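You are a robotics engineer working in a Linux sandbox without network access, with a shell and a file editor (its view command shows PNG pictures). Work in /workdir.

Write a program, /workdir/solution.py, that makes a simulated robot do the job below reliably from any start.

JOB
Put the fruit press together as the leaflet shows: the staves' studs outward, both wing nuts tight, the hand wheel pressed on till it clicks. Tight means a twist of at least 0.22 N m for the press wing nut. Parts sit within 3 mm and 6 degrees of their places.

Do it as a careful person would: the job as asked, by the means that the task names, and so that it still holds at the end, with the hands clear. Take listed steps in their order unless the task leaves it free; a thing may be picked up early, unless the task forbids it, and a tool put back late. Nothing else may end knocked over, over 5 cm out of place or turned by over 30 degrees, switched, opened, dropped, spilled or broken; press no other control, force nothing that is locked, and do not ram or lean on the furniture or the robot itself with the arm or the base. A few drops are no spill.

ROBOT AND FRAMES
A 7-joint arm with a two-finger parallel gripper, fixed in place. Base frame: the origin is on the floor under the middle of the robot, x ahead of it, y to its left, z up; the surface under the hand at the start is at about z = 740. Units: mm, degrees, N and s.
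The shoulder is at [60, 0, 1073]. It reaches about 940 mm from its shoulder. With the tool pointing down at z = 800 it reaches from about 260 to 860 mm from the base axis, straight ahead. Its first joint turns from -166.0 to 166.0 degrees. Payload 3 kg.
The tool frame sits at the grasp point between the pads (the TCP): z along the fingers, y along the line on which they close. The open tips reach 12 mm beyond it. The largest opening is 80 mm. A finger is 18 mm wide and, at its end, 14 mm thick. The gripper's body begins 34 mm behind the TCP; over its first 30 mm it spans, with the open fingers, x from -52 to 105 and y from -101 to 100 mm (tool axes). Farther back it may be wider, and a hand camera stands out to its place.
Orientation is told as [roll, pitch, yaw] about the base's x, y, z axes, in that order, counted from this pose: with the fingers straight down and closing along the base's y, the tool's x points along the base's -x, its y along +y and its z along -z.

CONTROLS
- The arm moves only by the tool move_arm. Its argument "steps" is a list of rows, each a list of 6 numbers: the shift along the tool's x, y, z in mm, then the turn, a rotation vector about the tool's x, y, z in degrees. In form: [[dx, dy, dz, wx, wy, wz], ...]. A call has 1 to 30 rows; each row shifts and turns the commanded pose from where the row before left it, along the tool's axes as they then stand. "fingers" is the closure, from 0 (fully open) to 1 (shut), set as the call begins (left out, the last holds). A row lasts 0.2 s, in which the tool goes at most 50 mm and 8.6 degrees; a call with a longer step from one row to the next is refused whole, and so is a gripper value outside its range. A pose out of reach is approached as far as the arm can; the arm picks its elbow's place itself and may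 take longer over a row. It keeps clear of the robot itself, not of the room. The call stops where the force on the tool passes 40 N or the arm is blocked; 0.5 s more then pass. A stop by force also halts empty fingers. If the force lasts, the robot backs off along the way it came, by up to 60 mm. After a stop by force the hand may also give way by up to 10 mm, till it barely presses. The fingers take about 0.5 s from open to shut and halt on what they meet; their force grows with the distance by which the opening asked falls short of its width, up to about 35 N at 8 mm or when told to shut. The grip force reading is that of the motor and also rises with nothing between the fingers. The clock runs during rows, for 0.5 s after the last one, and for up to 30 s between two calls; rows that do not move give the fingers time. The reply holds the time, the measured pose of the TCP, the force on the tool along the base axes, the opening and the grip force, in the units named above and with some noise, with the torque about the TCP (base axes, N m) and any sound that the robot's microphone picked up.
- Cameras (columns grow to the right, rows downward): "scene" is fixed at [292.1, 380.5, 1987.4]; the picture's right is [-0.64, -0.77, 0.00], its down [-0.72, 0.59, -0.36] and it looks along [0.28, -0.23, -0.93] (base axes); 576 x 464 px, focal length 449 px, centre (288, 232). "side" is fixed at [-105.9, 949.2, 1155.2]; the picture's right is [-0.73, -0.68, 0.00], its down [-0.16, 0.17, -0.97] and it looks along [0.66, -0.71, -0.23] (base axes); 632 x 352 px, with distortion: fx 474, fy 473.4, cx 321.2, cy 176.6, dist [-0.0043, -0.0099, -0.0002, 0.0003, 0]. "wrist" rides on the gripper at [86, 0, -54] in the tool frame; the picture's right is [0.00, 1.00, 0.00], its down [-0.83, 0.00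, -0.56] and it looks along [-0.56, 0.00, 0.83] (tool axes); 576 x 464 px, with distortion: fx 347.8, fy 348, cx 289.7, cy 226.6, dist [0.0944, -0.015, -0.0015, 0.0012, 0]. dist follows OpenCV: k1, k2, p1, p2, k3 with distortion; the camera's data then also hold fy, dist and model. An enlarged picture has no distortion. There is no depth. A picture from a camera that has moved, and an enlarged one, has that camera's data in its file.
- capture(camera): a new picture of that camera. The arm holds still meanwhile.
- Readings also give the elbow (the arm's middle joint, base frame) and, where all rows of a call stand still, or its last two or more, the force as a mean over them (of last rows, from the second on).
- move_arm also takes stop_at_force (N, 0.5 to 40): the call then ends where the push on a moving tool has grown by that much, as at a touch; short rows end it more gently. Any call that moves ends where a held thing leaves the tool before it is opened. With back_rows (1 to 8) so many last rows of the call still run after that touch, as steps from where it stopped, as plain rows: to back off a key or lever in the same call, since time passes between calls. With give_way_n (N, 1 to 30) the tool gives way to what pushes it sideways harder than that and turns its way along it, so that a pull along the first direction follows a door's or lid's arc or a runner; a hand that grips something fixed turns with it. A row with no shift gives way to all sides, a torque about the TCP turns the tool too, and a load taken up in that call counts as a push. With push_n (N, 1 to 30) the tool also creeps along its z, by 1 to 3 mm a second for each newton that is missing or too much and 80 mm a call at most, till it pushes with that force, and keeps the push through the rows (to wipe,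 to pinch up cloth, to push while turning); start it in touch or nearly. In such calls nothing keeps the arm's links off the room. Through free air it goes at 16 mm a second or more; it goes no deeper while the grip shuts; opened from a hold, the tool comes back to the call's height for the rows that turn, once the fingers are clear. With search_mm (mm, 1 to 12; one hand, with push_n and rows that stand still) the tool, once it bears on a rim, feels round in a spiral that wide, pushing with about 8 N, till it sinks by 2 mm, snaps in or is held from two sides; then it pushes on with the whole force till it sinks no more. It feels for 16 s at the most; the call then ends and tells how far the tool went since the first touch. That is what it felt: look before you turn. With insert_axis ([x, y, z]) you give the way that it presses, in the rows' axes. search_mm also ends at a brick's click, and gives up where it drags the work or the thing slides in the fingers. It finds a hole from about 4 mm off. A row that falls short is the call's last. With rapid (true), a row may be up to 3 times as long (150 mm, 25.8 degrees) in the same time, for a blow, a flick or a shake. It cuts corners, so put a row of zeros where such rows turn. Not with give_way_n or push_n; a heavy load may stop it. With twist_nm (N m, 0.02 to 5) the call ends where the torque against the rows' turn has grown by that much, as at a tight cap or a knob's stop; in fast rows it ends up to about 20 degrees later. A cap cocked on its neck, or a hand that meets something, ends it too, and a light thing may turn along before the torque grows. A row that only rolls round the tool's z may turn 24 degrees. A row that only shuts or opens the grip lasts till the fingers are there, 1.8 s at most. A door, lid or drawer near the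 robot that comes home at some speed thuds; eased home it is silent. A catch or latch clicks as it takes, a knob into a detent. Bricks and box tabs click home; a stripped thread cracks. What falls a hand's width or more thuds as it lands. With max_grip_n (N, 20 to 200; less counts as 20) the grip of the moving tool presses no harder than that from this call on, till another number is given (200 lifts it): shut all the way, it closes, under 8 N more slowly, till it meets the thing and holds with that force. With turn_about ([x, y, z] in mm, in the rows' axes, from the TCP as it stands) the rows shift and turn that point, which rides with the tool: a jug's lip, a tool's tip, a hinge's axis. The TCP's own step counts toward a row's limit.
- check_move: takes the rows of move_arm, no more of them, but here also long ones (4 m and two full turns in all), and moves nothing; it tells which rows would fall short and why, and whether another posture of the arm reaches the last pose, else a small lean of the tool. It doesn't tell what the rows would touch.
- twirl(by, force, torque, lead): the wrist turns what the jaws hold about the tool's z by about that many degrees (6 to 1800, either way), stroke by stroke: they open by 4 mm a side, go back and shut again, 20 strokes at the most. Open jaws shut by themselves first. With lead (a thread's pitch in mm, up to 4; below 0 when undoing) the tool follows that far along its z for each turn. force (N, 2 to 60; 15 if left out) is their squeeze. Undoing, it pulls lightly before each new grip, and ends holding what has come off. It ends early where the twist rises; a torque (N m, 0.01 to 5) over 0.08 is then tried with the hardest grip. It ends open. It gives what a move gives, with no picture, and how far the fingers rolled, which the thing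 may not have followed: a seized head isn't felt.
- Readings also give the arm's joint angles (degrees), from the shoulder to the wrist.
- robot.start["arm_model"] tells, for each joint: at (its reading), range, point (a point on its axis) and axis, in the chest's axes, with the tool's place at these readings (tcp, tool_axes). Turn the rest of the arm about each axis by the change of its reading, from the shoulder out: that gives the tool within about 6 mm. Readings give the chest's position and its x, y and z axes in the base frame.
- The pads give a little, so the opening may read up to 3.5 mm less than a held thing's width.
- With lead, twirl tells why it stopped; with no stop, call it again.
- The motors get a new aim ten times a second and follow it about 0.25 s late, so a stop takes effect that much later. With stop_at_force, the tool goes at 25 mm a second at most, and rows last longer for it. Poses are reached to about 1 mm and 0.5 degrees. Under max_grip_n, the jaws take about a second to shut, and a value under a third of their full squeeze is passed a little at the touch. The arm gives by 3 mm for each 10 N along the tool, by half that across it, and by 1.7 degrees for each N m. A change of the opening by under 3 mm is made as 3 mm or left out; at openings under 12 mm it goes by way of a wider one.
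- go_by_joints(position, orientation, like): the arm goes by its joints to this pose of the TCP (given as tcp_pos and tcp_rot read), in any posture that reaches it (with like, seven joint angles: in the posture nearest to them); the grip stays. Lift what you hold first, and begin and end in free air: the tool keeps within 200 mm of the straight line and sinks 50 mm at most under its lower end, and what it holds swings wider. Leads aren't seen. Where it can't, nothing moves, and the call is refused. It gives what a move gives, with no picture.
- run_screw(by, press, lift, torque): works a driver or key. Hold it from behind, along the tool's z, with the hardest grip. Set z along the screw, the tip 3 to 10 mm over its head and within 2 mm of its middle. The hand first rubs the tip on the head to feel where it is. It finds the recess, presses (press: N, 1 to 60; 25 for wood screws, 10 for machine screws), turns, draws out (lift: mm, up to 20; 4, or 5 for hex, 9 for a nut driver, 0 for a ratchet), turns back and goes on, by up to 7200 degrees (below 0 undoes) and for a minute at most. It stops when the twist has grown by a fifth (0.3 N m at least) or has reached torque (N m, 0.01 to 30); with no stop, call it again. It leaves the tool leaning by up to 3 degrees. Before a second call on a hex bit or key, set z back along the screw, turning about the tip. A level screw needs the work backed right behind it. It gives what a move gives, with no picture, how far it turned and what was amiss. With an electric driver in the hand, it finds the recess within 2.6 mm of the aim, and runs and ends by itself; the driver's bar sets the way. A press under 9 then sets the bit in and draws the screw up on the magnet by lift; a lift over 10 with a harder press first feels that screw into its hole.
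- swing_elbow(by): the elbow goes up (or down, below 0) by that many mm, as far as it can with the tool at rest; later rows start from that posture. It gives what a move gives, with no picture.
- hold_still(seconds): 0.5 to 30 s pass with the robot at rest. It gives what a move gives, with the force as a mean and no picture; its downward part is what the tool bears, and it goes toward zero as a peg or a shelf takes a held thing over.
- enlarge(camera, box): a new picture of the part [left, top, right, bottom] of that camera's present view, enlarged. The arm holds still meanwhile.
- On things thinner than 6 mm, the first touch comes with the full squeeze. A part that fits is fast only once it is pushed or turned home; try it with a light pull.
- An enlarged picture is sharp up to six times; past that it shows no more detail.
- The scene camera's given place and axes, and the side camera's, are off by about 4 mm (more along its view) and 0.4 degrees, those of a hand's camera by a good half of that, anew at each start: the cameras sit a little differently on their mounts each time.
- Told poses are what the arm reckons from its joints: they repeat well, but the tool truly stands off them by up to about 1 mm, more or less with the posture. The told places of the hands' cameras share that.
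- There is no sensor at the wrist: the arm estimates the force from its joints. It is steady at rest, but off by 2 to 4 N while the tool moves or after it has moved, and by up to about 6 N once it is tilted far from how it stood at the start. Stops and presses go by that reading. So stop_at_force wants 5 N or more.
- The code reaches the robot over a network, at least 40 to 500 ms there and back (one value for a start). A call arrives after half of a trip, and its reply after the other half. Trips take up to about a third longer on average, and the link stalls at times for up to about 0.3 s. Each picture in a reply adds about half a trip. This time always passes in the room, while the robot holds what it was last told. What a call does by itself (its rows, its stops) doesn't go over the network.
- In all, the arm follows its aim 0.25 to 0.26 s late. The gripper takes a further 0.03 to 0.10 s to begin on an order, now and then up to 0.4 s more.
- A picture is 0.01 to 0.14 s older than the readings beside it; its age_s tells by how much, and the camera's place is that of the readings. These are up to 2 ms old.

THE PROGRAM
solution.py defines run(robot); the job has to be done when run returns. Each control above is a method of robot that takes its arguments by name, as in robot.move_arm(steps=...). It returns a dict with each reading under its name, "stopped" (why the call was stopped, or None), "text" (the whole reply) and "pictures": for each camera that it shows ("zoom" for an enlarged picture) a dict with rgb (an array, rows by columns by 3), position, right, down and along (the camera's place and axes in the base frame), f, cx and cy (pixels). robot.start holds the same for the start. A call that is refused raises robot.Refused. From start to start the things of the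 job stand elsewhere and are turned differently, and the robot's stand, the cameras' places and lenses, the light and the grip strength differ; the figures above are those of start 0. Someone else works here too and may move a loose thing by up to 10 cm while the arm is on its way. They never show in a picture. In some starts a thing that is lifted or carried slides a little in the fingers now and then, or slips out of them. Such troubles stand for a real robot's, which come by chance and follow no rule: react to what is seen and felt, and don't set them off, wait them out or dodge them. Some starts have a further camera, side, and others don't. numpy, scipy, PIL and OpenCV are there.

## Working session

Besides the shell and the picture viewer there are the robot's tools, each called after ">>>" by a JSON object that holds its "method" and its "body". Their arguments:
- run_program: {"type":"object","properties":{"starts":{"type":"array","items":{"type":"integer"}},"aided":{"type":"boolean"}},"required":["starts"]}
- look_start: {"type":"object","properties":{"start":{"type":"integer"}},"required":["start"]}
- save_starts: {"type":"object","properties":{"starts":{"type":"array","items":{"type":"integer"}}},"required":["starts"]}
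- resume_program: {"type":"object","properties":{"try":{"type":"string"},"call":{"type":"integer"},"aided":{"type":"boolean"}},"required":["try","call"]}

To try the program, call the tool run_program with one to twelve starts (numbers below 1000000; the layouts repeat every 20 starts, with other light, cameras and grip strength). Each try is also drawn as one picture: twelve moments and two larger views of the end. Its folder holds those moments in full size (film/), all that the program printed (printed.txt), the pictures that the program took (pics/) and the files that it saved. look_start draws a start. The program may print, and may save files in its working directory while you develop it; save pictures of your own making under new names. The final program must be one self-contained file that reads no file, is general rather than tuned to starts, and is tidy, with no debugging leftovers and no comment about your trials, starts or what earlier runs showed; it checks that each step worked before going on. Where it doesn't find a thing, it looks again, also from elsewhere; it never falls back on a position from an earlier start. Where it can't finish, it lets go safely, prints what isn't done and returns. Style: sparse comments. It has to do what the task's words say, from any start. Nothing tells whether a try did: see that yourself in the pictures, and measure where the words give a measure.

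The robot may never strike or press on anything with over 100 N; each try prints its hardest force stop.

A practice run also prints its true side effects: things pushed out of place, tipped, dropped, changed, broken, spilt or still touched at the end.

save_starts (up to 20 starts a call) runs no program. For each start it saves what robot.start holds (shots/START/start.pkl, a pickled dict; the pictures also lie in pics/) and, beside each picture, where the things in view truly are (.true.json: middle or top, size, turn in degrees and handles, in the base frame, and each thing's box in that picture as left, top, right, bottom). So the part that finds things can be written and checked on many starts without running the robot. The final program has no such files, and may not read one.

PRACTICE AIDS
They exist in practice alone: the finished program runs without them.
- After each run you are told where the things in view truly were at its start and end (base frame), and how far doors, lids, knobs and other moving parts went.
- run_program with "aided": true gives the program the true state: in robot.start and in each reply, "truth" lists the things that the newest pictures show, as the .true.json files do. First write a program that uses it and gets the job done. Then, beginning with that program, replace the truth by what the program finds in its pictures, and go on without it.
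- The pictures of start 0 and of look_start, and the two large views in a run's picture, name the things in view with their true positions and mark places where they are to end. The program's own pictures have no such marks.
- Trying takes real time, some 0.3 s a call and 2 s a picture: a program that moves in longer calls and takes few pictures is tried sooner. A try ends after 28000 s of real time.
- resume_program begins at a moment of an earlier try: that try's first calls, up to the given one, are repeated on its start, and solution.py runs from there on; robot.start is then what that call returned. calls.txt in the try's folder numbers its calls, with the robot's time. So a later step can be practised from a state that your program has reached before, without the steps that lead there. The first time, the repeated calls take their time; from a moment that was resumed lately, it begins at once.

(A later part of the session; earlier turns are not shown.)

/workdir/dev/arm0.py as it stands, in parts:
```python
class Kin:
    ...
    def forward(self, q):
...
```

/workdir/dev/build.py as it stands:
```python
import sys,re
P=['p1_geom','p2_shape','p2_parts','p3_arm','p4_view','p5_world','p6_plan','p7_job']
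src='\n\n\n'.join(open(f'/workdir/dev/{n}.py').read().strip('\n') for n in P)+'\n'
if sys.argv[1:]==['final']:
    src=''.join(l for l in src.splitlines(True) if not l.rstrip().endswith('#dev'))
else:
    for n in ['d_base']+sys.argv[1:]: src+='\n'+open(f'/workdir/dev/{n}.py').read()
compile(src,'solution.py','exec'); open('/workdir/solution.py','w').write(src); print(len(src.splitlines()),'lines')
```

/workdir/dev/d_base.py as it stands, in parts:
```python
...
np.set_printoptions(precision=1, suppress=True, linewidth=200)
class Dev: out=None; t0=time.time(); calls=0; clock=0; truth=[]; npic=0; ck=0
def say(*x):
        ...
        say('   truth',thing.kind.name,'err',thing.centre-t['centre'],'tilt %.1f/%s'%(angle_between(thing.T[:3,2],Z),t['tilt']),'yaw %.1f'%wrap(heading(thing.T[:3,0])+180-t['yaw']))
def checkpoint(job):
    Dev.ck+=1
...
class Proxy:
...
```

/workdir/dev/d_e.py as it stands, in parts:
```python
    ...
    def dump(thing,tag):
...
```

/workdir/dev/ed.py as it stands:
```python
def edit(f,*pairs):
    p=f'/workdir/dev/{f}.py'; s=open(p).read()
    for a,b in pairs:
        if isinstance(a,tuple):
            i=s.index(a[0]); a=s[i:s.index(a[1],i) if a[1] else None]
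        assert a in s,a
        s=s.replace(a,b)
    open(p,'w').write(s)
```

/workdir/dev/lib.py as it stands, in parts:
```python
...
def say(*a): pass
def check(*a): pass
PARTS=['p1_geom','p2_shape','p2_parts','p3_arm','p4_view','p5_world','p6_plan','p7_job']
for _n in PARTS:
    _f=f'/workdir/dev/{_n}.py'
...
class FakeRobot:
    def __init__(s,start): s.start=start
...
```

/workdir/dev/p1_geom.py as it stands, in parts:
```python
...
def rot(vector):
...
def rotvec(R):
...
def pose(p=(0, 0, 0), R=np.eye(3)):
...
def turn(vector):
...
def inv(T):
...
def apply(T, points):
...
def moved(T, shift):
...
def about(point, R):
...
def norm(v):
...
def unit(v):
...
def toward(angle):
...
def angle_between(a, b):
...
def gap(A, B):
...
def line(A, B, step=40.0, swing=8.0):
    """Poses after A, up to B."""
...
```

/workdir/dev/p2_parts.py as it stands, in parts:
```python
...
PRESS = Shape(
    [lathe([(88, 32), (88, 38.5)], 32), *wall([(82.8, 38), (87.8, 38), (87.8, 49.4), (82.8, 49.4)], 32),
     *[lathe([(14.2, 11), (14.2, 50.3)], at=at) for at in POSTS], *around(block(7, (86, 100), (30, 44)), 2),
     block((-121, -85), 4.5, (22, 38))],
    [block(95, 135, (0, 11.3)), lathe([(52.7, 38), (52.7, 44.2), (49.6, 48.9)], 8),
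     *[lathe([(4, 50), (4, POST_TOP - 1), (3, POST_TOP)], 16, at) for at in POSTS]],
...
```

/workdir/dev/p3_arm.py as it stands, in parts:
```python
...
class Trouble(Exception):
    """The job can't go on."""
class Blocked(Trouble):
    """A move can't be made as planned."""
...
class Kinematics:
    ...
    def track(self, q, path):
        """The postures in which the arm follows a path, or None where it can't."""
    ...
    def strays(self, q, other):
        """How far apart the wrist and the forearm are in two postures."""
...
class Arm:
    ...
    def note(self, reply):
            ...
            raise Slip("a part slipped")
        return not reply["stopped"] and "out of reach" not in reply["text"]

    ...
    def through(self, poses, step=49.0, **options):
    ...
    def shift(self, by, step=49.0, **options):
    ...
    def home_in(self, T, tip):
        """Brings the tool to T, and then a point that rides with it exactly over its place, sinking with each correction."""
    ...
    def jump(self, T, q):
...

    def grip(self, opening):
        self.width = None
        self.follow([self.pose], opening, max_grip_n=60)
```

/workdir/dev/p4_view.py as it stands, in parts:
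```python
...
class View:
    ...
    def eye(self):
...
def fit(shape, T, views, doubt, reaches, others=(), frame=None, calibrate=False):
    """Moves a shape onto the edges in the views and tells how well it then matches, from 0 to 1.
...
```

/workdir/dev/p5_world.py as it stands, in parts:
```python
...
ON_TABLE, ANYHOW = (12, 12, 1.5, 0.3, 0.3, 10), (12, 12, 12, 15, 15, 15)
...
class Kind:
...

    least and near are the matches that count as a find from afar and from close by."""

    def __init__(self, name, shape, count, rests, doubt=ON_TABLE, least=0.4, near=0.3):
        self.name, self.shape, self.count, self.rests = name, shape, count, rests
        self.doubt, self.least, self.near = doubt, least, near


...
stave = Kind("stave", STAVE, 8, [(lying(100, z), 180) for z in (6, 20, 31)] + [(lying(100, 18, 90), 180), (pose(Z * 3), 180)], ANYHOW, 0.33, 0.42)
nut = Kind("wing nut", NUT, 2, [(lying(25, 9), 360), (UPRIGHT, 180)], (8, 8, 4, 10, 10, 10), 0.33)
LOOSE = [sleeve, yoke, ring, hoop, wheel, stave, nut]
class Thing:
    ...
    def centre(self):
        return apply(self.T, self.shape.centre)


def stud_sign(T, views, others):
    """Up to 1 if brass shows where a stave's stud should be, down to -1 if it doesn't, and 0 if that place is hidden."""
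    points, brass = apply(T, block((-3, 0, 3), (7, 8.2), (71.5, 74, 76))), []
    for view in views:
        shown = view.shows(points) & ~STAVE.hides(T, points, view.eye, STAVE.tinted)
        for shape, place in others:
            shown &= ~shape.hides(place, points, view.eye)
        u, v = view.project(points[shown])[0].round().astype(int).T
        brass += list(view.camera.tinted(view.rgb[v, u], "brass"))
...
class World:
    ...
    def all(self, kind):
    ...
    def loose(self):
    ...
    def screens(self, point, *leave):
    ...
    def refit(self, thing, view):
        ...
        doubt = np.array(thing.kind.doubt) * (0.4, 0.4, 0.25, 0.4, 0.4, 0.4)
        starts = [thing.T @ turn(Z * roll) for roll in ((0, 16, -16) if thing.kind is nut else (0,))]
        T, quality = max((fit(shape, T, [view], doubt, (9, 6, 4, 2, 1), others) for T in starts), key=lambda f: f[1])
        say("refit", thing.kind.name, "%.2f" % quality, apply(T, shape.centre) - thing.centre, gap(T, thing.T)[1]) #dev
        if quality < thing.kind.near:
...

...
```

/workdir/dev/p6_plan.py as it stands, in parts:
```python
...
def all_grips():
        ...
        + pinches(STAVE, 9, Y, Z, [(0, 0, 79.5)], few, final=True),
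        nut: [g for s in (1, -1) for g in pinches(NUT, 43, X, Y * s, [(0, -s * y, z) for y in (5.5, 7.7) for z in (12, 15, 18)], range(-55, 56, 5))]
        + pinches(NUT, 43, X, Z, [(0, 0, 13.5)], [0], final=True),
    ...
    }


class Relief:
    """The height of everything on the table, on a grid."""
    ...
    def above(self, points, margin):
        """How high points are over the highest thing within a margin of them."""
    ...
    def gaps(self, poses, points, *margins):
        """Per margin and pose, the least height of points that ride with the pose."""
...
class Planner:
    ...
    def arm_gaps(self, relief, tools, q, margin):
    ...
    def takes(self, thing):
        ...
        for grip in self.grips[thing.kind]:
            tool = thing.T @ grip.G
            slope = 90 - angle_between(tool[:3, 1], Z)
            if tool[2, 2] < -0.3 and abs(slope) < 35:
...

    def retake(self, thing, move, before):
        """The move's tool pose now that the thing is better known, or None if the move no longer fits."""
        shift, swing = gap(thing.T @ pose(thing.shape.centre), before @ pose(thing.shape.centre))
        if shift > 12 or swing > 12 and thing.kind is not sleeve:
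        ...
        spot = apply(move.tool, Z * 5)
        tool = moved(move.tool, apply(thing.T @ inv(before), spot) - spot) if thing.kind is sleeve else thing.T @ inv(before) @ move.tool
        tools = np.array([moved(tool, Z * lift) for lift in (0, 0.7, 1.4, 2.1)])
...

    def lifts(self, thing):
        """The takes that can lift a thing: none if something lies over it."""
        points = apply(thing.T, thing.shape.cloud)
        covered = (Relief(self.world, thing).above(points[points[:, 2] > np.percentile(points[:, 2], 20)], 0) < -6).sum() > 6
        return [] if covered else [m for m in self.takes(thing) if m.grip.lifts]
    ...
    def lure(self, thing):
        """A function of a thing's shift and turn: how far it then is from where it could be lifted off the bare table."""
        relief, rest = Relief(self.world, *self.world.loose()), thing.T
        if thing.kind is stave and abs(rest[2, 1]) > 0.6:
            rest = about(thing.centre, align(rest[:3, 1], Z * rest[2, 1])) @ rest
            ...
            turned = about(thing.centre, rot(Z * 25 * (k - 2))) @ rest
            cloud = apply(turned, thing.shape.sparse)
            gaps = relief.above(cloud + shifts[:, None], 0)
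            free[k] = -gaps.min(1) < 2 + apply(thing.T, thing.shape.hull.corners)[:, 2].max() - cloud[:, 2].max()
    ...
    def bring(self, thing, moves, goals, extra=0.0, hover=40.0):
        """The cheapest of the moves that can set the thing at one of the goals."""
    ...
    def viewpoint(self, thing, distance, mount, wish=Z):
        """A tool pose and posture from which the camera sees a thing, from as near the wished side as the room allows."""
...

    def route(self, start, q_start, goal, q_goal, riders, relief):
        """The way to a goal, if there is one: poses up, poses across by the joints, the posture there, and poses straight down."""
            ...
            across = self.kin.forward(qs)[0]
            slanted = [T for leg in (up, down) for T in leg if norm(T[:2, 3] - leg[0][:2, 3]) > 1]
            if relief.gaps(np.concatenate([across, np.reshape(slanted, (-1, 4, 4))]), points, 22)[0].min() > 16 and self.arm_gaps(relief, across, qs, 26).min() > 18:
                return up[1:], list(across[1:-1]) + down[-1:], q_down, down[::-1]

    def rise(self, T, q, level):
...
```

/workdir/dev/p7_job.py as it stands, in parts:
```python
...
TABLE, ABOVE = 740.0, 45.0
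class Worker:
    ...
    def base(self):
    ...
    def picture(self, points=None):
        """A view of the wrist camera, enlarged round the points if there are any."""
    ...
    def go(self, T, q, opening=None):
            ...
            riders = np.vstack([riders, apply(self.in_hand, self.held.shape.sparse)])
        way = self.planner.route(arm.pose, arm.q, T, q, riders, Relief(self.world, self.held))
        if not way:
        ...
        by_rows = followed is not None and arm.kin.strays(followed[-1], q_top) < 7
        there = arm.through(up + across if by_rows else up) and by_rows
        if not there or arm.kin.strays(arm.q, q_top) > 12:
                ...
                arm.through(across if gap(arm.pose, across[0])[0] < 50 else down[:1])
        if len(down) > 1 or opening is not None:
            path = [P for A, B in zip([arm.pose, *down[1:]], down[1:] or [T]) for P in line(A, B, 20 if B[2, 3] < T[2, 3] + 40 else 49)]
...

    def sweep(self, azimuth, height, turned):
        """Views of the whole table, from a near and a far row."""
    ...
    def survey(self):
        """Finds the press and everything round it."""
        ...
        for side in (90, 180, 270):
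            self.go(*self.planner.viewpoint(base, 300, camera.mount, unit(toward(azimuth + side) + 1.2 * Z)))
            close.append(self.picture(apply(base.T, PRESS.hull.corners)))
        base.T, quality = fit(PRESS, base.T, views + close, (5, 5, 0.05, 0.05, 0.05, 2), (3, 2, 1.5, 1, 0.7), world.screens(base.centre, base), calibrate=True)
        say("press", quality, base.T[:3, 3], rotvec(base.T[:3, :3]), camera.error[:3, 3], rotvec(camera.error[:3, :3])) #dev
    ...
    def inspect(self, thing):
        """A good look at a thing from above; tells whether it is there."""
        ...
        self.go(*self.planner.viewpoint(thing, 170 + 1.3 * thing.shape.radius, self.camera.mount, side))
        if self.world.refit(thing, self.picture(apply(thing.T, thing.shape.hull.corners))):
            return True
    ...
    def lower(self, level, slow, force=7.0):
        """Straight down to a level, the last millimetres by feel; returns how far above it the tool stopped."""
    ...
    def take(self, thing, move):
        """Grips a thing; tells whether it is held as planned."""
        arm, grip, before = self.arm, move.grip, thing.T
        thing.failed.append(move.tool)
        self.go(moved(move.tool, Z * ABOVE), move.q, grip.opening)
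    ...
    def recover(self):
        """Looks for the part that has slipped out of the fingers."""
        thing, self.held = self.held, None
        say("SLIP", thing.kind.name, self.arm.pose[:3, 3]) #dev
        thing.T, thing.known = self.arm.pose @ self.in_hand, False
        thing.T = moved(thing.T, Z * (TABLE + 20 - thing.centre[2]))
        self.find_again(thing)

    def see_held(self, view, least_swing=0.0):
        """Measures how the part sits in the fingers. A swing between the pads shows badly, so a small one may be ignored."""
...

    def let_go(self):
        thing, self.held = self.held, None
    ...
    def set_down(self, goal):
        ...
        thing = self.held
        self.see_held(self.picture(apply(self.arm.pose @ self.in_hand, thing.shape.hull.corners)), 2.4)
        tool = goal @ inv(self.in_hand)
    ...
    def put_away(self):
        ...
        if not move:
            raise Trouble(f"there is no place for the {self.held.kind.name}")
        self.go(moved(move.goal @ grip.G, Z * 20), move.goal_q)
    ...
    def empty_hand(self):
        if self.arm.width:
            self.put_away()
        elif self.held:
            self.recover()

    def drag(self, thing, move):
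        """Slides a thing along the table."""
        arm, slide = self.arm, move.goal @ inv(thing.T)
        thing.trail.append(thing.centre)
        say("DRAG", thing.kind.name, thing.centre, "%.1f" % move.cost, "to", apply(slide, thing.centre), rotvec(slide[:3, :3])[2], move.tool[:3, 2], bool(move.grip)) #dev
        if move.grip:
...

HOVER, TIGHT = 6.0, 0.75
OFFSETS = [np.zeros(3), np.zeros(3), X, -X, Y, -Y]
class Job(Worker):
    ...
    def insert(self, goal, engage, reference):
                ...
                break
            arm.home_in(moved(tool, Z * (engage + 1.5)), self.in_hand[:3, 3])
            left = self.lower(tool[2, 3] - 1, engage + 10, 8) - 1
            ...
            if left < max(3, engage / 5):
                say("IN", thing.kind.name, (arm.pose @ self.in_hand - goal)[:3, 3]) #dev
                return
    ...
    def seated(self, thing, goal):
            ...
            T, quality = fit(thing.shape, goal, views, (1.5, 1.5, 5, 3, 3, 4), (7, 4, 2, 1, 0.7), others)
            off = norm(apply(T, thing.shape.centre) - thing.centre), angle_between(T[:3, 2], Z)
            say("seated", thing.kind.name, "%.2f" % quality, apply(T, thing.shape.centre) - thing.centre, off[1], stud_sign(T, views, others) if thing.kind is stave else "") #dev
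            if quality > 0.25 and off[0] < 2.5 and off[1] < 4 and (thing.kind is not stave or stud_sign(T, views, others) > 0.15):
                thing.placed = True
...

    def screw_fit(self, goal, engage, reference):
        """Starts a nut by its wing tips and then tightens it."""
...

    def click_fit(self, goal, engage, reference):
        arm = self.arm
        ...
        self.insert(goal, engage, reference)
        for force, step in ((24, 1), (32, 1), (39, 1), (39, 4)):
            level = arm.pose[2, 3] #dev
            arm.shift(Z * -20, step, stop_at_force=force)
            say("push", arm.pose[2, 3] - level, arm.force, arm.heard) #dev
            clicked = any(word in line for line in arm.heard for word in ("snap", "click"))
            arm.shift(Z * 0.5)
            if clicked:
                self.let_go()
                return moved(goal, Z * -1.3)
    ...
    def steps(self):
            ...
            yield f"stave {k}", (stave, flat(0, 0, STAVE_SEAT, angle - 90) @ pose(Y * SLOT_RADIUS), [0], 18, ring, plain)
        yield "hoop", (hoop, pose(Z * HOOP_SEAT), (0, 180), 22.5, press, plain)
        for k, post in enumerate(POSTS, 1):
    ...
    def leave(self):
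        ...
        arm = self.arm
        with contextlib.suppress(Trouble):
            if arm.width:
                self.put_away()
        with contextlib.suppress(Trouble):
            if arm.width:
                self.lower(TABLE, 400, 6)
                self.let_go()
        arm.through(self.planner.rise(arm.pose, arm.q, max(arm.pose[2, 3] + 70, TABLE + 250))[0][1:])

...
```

```bash
cd /workdir; python3 - <<'E'
import sys; sys.path.insert(0,'dev')
from ed import edit
edit('p3_arm',
('''    def grip(self, opening):
        self.width = None
        self.follow([self.pose], opening, max_grip_n=60)''',
'''    def travel(self, T, q):
        """Goes by the joints, in legs so nearly straight that the arm takes no other way."""
        tools = self.kin.forward(np.linspace(self.q, q, 9))[0]
        places = tools[:, :3, 3]
        if norm(places - np.linspace(places[0], places[-1], 9)).max() > 150 or places[:, 2].min() < places[[0, -1], 2].min() - 35:
            return self.travel(tools[4], (self.q + q) / 2) and self.travel(T, q)
        return self.jump(T, q)

    def grip(self, opening):
        """Sets the fingers; a stop by force halts them, so it is then asked again."""
        self.width = None
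        if not any(self.follow([self.pose], opening, max_grip_n=60) for _ in range(4)):
            raise Blocked("the fingers are held up")'''))
edit('p5_world',
('''    def __init__(self, name, shape, count, rests, doubt=ON_TABLE, least=0.4, near=0.3):
        self.name, self.shape, self.count, self.rests = name, shape, count, rests
''','''    def __init__(self, name, shape, count, rests, doubt=ON_TABLE, least=0.4, near=0.3, rolls=(0,)):
        self.name, self.shape, self.count, self.rests, self.rolls = name, shape, count, rests, [turn(Z * roll) for roll in rolls]
'''),
("least and near are the matches that count as a find from afar and from close by.","least and near are the matches that count as a find from afar and from close by; rolls are turns in which it may come to rest."),
("(8, 8, 4, 10, 10, 10), 0.33)","(8, 8, 4, 10, 10, 10), 0.33, rolls=(0, 16, -16))"),
('''        starts = [thing.T @ turn(Z * roll) for roll in ((0, 16, -16) if thing.kind is nut else (0,))]
        T, quality = max((fit(shape, T, [view], doubt, (9, 6, 4, 2, 1), others) for T in starts), key=lambda f: f[1])
''','''        T, quality = max((fit(shape, thing.T @ roll, [view], doubt, (9, 6, 4, 2, 1), others) for roll in thing.kind.rolls), key=lambda f: f[1])
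'''),
('''        return apply(self.T, self.shape.centre)

''','''        return apply(self.T, self.shape.centre)

    @property
    def rest(self):
        """The pose to grip it by: a nut that has rolled onto one wing is taken as if it lay level, but lower down."""
        if self.kind is not nut or abs(self.T[2, 2]) > 0.5:
            return self.T
        roll = np.degrees(np.arctan(self.T[2, 0] / self.T[2, 1]))
        return moved(self.T @ turn(Z * -roll), Z * -min(1.8, abs(roll) / 8))

'''))
edit('p6_plan',
("for z in (12, 15, 18)]","for z in (15, 18)]"),
("            tool = thing.T @ grip.G\n","            tool = thing.rest @ grip.G\n"),
('''        shift, swing = gap(thing.T @ pose(thing.shape.centre), before @ pose(thing.shape.centre))''','''        shift, swing = gap(thing.rest @ pose(thing.shape.centre), before @ pose(thing.shape.centre))'''),
('''        tool = moved(move.tool, apply(thing.T @ inv(before), spot) - spot) if thing.kind is sleeve else thing.T @ inv(before) @ move.tool''',
 '''        change = thing.rest @ inv(before)
        tool = moved(move.tool, apply(change, spot) - spot) if thing.kind is sleeve else change @ move.tool'''),
('''        points = apply(thing.T, thing.shape.cloud)
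        covered = (Relief(self.world, thing).above(''','''        points, world = apply(thing.T, thing.shape.cloud), self.world
        below = [t for t in world.things if t not in world.loose() and thing.centre[2] > world.table + 50]
        covered = (Relief(world, thing, *below).above('''),
("        relief, rest = Relief(self.world, *self.world.loose()), thing.T\n","        relief, rest = Relief(self.world, *self.world.loose()), thing.rest\n"),
("            cloud = apply(turned, thing.shape.sparse)\n","            cloud = apply(turned, thing.shape.sparse)\n"),
("def route(self, start, q_start, goal, q_goal, riders, relief):","def route(self, start, q_start, goal, q_goal, riders, relief, care=1.0):"),
('''            slanted = [T for leg in (up, down) for T in leg if norm(T[:2, 3] - leg[0][:2, 3]) > 1]
            if relief.gaps(np.concatenate([across, np.reshape(slanted, (-1, 4, 4))]), points, 22)[0].min() > 16 and self.arm_gaps(relief, across, qs, 26).min() > 18:
''','''            slanted = [T for leg in (up, down) for T in leg if norm(T[:2, 3] - leg[0][:2, 3]) > 1]
            if relief.gaps(across, points, 22).min() > 16 * care and self.arm_gaps(relief, across, qs, 26 * care).min() > 18 * care \\
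                    and (not slanted or relief.gaps(np.array(slanted), points, 18 * care).min() > 12 * care):
'''))
edit('p7_job',
(('        way = self.planner.route(arm.pose','        if len(down) > 1 or'),'''        relief = Relief(self.world, self.held)
        way = self.planner.route(arm.pose, arm.q, T, q, riders, relief) or self.planner.route(arm.pose, arm.q, T, q, riders, relief, 0.4)
        if not way:
            raise Blocked("there is no free way")
        up, across, q_top, down = way
        followed = arm.kin.track(arm.q, up + across)
        by_rows = followed is not None and arm.kin.strays(followed[-1], q_top) < 7
        there = arm.through(up + across if by_rows else up) and by_rows and arm.kin.strays(arm.q, q_top) < 12
        if not there and not (up or by_rows) * arm.reply["stopped"] and not arm.travel(down[0], q_top) and not arm.reply["stopped"]:
            pass
'''))
s=open('dev/p7_job.py').read()
i=s.index('        there = arm.through(up + across if by_rows'); j=s.index('    def sweep')
s=s[:i]+'''        arm.stopped = False
        there = arm.through(up + across if by_rows else up) and by_rows and arm.kin.strays(arm.q, q_top) < 12
        if not (there or arm.stopped or arm.travel(down[0], q_top) or arm.stopped):
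            say("REFUSED jump") #dev
            arm.through(across[np.argmin([gap(arm.pose, P)[0] for P in across]):])
        if not arm.stopped and (len(down) > 1 or opening is not None):
            path = [P for A, B in zip([arm.pose, *down[1:]], down[1:] or [T]) for P in line(A, B, 20 if B[2, 3] < T[2, 3] + 40 else 49)]
            arm.follow(path + [T] * max(0, 2 - len(path)), opening)
        if arm.stopped or gap(arm.pose, T)[0] > 8:
            say("MET", arm.pose[:3, 3], T[:3, 3], arm.q, q_top) #dev
            arm.shift(Z * 30, 10)
            raise Blocked("the arm didn't get there")

'''+s[j:]
open('dev/p7_job.py','w').write(s)
edit('p3_arm',('''        return not reply["stopped"] and "out of reach"''','''        self.stopped = bool(reply["stopped"])
        return not self.stopped and "out of reach"'''))
edit('p7_job',
('''            self.go(*self.planner.viewpoint(base, 300, camera.mount, unit(toward(azimuth + side) + 1.2 * Z)))
            close.append(self.picture(apply(base.T, PRESS.hull.corners)))
''','''            with contextlib.suppress(Blocked):
                self.go(*self.planner.viewpoint(base, 300, camera.mount, unit(toward(azimuth + side) + 1.2 * Z)))
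                close.append(self.picture(apply(base.T, PRESS.hull.corners)))
'''),
("arm, grip, before = self.arm, move.grip, thing.T\n","arm, grip, before = self.arm, move.grip, thing.rest\n"),
(('    def see_held','    def let_go'),'''    def see_held(self, view):
        """Measures how the part sits in the fingers; it is taken to have slid or swung only if that matches clearly better."""
        thing, before = self.held, view.tool @ self.in_hand
        swings = [moved(about(view.tool[:3, 3], rot(view.tool[:3, 1] * angle)) @ before, Z * -drop)
                  for angle, drop in ((0, 0), (0, 4.5), (0, 9), (5, 2), (-5, 2))]
        trials = [(before, roll, (2, 0.5, 2, 1.5, 0.1, 1.5), 0.04) for roll in thing.kind.rolls]
        trials += [(T, np.eye(4), (3, 0.5, 3, 1.5, 5, 1.5), 0) for T in swings]
        found = []
        for start, roll, doubt, trust in trials:
            T, quality = fit(thing.shape, start @ roll, [view], doubt, (5, 3, 1.5, 0.8, 0.5), frame=view.tool)
            found.append((quality + trust, T @ inv(roll)))
        quality, T = max(found, key=lambda f: f[0])
        d = inv(view.tool) @ T @ inv(self.in_hand) #dev
        say("in hand", thing.kind.name, "%.2f" % quality, d[:3, 3], rotvec(d[:3, :3]), "".join("%3.0f" % (100 * f[0]) for f in found)) #dev
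        keep(self, thing, view, before) #dev
        if quality > 0.25:
            self.in_hand = inv(view.tool) @ T
        thing.T = view.tool @ self.in_hand
        check(thing) #dev

'''),
("thing.shape.hull.corners)), 2.4)","thing.shape.hull.corners)))"),
('''        thing, self.held = self.held, None
        thing.T = self.arm.pose @ self.in_hand
        self.arm.grip(self.move.grip.opening)
''','''        thing, self.held = self.held, None
        thing.T = self.arm.pose @ self.in_hand
        self.arm.grip(self.move.grip.opening)
'''),
('''        if self.arm.width:
            self.put_away()
        elif self.held:
''','''        if self.arm.width:
            try:
                self.put_away()
            except Blocked:
                thing = self.held
                self.lower(TABLE, 400, 6)
                self.let_go()
                thing.known = False
        elif self.held:
'''),
('raise Trouble(f"there is no place for the','raise Blocked(f"there is no place for the'),
('''        with contextlib.suppress(Trouble):
            if arm.width:
                self.put_away()
        with contextlib.suppress(Trouble):
            if arm.width:
                self.lower(TABLE, 400, 6)
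                self.let_go()
''','''        with contextlib.suppress(Trouble):
            if arm.width:
                self.empty_hand()
'''),
("HOVER, TIGHT = 6.0, 0.75","HOVER, TIGHT = 10.0, 0.75"),
(('            arm.home_in(moved(tool, Z * (engage + 1.5))','                say("IN"'),'''            tool = moved(tool, Dev.off) #dev
            arm.home_in(moved(tool, Z * (engage + 5)), self.in_hand[:3, 3])
            level, enough = tool[2, 3], np.clip(engage / 2 - 1, 3, 8)
            if self.lower(level - 1, engage + 15, 8) > 2.5 and abs(arm.pose[2, 3] - level - engage) > 3:
                self.lower(level - 1, engage + 15, 14)
            if enough < arm.pose[2, 3] - level < engage + 6 and thing.kind is not nut:
                start = arm.pose #dev
                arm.follow([arm.pose] * 2, push_n=10, search_mm=2.5, insert_axis=(-arm.pose[2, :3]).tolist())
                say("searched", (arm.pose - start)[:3, 3], gap(arm.pose, start)[1], arm.force) #dev
                if arm.pose[2, 3] - level < engage - 2:
                    self.lower(level - 1, engage + 15, 10)
            if arm.pose[2, 3] - level < enough:
'''),
('''            off = norm(apply(T, thing.shape.centre) - thing.centre), angle_between(T[:3, 2], Z)
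''','''            off = norm((apply(T, thing.shape.centre) - thing.centre) / (4, 4, 3)), angle_between(T[:3, 2], Z)
'''),
("if quality > 0.25 and off[0] < 2.5 and off[1] < 4","if quality > 0.25 and off[0] < 1 and off[1] < 4"),
('''    def screw_fit(self''','''    def centred_fit(self, goal, engage, reference):
        """Sets a part on that has play, and shifts it till it is seen from above to be in the middle."""
        arm, thing = self.arm, self.held
        self.insert(goal, engage, reference)
        tool = arm.pose
        for _ in range(4):
            self.let_go()
            thing.T = goal
            self.go(*self.planner.viewpoint(thing, 280, self.camera.mount))
            view = self.picture(apply(reference.T, reference.shape.hull.corners))
            (seen, quality), (under, _) = (fit(t.shape, t.T, [view], (2, 2, 0.3, 0.1, 0.1, 1), (4, 2, 1, 0.6), self.world.screens(t.centre, t))
                                           for t in (thing, reference))
            miss = (under @ inv(reference.T) @ goal - seen)[:3, 3] * (1, 1, 0)
            say("centre", "%.2f %.2f" % (quality, _), miss, (seen - goal)[:3, 3]) #dev
            if norm(miss) < 1.6 or norm(miss) > 5 or quality < 0.4:
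                break
            self.go(moved(tool, Z * ABOVE), self.move.goal_q, self.move.grip.opening)
            arm.through([moved(tool, Z * 20), tool], step=10)
            arm.grip(0)
            self.held, tool = thing, moved(tool, 0.85 * miss)
            arm.through([tool], step=1)
        else:
            self.let_go()
        return goal

    def screw_fit(self'''),
("(0, 180), 22.5, press, plain)","(0, 180), 22.5, press, self.centred_fit)"),
('''        for force, step in ((24, 1), (32, 1), (39, 1), (39, 4)):
            level = arm.pose[2, 3] #dev
            arm.shift(Z * -20, step, stop_at_force=force)
''','''        for force, step in ((24, 1.2), (34, 1.2), (39, 1.2), (39, 4)):
            level = arm.pose[2, 3] #dev
            arm.shift(Z * -35, step, stop_at_force=force)
'''),
('''            clicked = any(word in line for line in arm.heard for word in ("snap", "click"))
            arm.shift(Z * 0.5)
            if clicked:
''','''            if any(word in line for line in arm.heard for word in ("snap", "click")):
'''))
s=open('dev/d_base.py').read()
s=s.replace("npic=0; ck=0","npic=0; ck=0; off=np.zeros(3)")
s=s.replace("def checkpoint(job):","""def keep(job,thing,view,before):
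    c=[t for t in Dev.truth if t['name'].endswith(thing.kind.name)]
    if c: pickle.dump(dict(kind=thing.kind.name,before=before,told=view.told,f=view.f,middle=view.middle,jpg=cv2.imencode('.png',view.rgb)[1],opening=job.arm.opening,error=job.camera.error,table=job.camera.table,mount=job.camera.mount,final=job.move.grip.final,truth=min(c,key=lambda t:norm(t['centre']-thing.centre))),open('held%d.pkl'%Dev.calls,'wb'))
def checkpoint(job):""")
open('dev/d_base.py','w').write(s)
s=open('dev/lib.py').read()
s=s.replace("def check(*a): pass","def check(*a): pass\ndef keep(*a): pass\nclass Dev: off=np.zeros(3)")
open('dev/lib.py','w').write(s)
s=open('dev/sim.py').read()
s=s.replace("    def click_fit(s","    def centred_fit(s,*a): return s.plain_fit(*a)\n    def click_fit(s")
open('dev/sim.py','w').write(s)
E
cat > dev/d_x.py <<'E'
def main(robot):
    job=Job(Proxy(robot)); job.survey(); S=dict(job.steps())
    for name,off in (('stave ring',(3.2,0,0)),('stave 1',(3.3,1,0)),('stave 8',(0,3,0)),('sleeve 1',(2.6,0,0)),('sleeve 2',(0,2.6,0)),('yoke',(2,1,0)),('hand wheel',(2.5,0,0))):
        say('STEP',name); Dev.off=np.array(off,float)
        A=job.aim_at; n=[0]
        def aim(*a):
            n[0]+=1
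            if n[0]>1: Dev.off=np.zeros(3)
            return Job.aim_at(job,*a)
        job.aim_at=aim
        job.install(*S[name])
    Dev.off=np.zeros(3)
    t=min(job.world.all(nut),key=job.planner.effort); job.inspect(t)
    m=job.planner.lifts(t)[0]; m=job.planner.bring(t,[m],[moved(t.rest,Z*0.5)])
    job.carry(t,m,20); job.set_down(m.goal@turn(Z*5))
    job.inspect(t); check(t); say('roll',t.T[2,0],len(job.planner.lifts(t)))
    for o in job.world.all(nut):
        if o is not t: o.placed=True
    job.install(*S['wing nut 1'][:-1],job.plain_fit)
E
python3 dev/build.py d_x
```

```text
1884 lines
```

>>> {"method": "run_program", "body": {"starts": [2,3], "aided": true}}

```text
start 2: the program ran to its end; ended at 469 s after 264 calls; force stops 0; side effects: none; picture: runs/035_start2/film.png
truly, at the start (base frame, mm): stave ring middle [453.0, -140.0, 751.0], turned -15.0 degrees; basket stave middle [564.0, 488.0, 746.0], turned 52.0 degrees; basket stave middle [500.0, 342.0, 746.0], turned 85.0 degrees; basket stave middle [465.0, 223.0, 746.0], turned -92.0 degrees; basket stave middle [546.0, -6.0, 790.0], turned 170.0 degrees; basket stave middle [550.0, 199.0, 754.0], turned -6.0 degrees; basket stave middle [914.0, 124.0, 746.0], turned -154.0 degrees; basket stave middle [699.0, 189.0, 754.0], turned 26.0 degrees; basket stave middle [500.0, 93.0, 746.0], turned -68.0 degrees; basket hoop middle [750.0, -275.0, 749.0], turned -177.0 degrees; press yoke middle [812.0, 270.0, 789.0], turned -87.0 degrees; post sleeve middle [715.0, 335.0, 810.0], turned -90.0 degrees; post sleeve middle [715.0, 235.0, 810.0], turned -90.0 degrees; press wing nut middle [573.0, -360.0, 749.0], turned -138.0 degrees; press wing nut middle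 [475.0, -326.0, 749.0], turned 115.0 degrees; hand wheel middle [748.0, -464.0, 755.0], turned -1.0 degrees
truly, at the end (base frame, mm): stave ring middle [690.0, 1.0, 791.0], turned 45.0 degrees; basket stave middle [564.0, 488.0, 746.0], turned 52.0 degrees; basket stave middle [635.0, -22.0, 834.0], turned -67.0 degrees; basket stave middle [465.0, 223.0, 746.0], turned -92.0 degrees; basket stave middle [746.0, 24.0, 834.0], turned 113.0 degrees; basket stave middle [550.0, 199.0, 754.0], turned -6.0 degrees; basket stave middle [914.0, 124.0, 746.0], turned -154.0 degrees; basket stave middle [699.0, 189.0, 754.0], turned 26.0 degrees; basket stave middle [500.0, 93.0, 746.0], turned -68.0 degrees; basket hoop middle [750.0, -275.0, 749.0], turned -177.0 degrees; press yoke middle [691.0, 0.0, 940.0], turned -90.0 degrees; post sleeve middle [690.0, 112.0, 855.0], turned -98.0 degrees; post sleeve middle [691.0, -112.0, 855.0], turned -112.0 degrees; press wing nut middle [573.0, -360.0, 749.0], turned -138.0 degrees; press wing nut middle [690.0, -112.0, 953.0], turned 149.0 degrees; hand wheel middle [691.0, 0.0, 986.0], turned 0.0 degrees

start 3: the program ran to its end; ended at 518 s after 291 calls; force stops 0; side effects: none; picture: runs/035_start3/film.png
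truly, at the start (base frame, mm): stave ring middle [518.0, -154.0, 751.0], turned -159.0 degrees; basket stave middle [633.0, 531.0, 748.0], turned 106.0 degrees; basket stave middle [506.0, 236.0, 746.0], turned 51.0 degrees; basket stave middle [497.0, 113.0, 746.0], turned 0.0 degrees; basket stave middle [388.0, 236.0, 746.0], turned 65.0 degrees; basket stave middle [366.0, 434.0, 746.0], turned 19.0 degrees; basket stave middle [732.0, 268.0, 754.0], turned 32.0 degrees; basket stave middle [824.0, 155.0, 746.0], turned 26.0 degrees; basket stave middle [523.0, 479.0, 747.0], turned 5.0 degrees; basket hoop middle [779.0, -180.0, 749.0], turned -24.0 degrees; press yoke middle [825.0, 370.0, 789.0], turned -90.0 degrees; post sleeve middle [715.0, 435.0, 810.0], turned -90.0 degrees; post sleeve middle [715.0, 335.0, 810.0], turned -90.0 degrees; press wing nut middle [643.0, -354.0, 749.0], turned -83.0 degrees; press wing nut middle [510.0, -310.0, 749.0], turned 61.0 degrees; hand wheel middle [796.0, -406.0, 755.0], turned 60.0 degrees
truly, at the end (base frame, mm): stave ring middle [690.0, 100.0, 791.0], turned -90.0 degrees; basket stave middle [633.0, 531.0, 748.0], turned 106.0 degrees; basket stave middle [746.0, 123.0, 834.0], turned 113.0 degrees; basket stave middle [497.0, 113.0, 746.0], turned 0.0 degrees; basket stave middle [388.0, 236.0, 746.0], turned 65.0 degrees; basket stave middle [635.0, 78.0, 834.0], turned -67.0 degrees; basket stave middle [732.0, 268.0, 754.0], turned 32.0 degrees; basket stave middle [824.0, 155.0, 746.0], turned 26.0 degrees; basket stave middle [523.0, 479.0, 747.0], turned 5.0 degrees; basket hoop middle [779.0, -180.0, 749.0], turned -24.0 degrees; press yoke middle [691.0, 101.0, 940.0], turned -90.0 degrees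; post sleeve middle [691.0, 212.0, 855.0], turned -97.0 degrees; post sleeve middle [691.0, -12.0, 855.0], turned -127.0 degrees; press wing nut middle [643.0, -354.0, 749.0], turned -83.0 degrees; press wing nut middle [690.0, -12.0, 953.0], turned -30.0 degrees; hand wheel middle [691.0, 101.0, 986.0], turned 90.0 degrees
```

```bash
cd /workdir; ls; ls dev; ls runs | tail -5; wc -l dev/p*.py
```

```text
dev
pics
runs
shots
solution.py
start0
aimstat.py
arm0.py
build.py
d_a.py
d_b.py
d_base.py
d_c.py
d_e.py
d_p.py
d_x.py
ed.py
heldstat.py
lg.sh
lib.py
lib0.py
meas1.py
meas2.py
meas3.py
meas4.py
measure.py
mkworlds.py
mont.py
ori.py
p1_geom.py
p2_parts.py
p2_shape.py
p3_arm.py
p4_view.py
p5_world.py
p6_plan.py
p7_job.py
pp.py
pp2.py
sim.py
sv.py
t_collect.py
t_touch.py
top.py
util.py
worlds0.pkl
worlds1.pkl
032_start9
033_start0
034_start0
035_start2
035_start3
   91 dev/p1_geom.py
   54 dev/p2_parts.py
  134 dev/p2_shape.py
  170 dev/p3_arm.py
  253 dev/p4_view.py
  173 dev/p5_world.py
  400 dev/p6_plan.py
  543 dev/p7_job.py
    6 dev/pp.py
   11 dev/pp2.py
 1835 total
```

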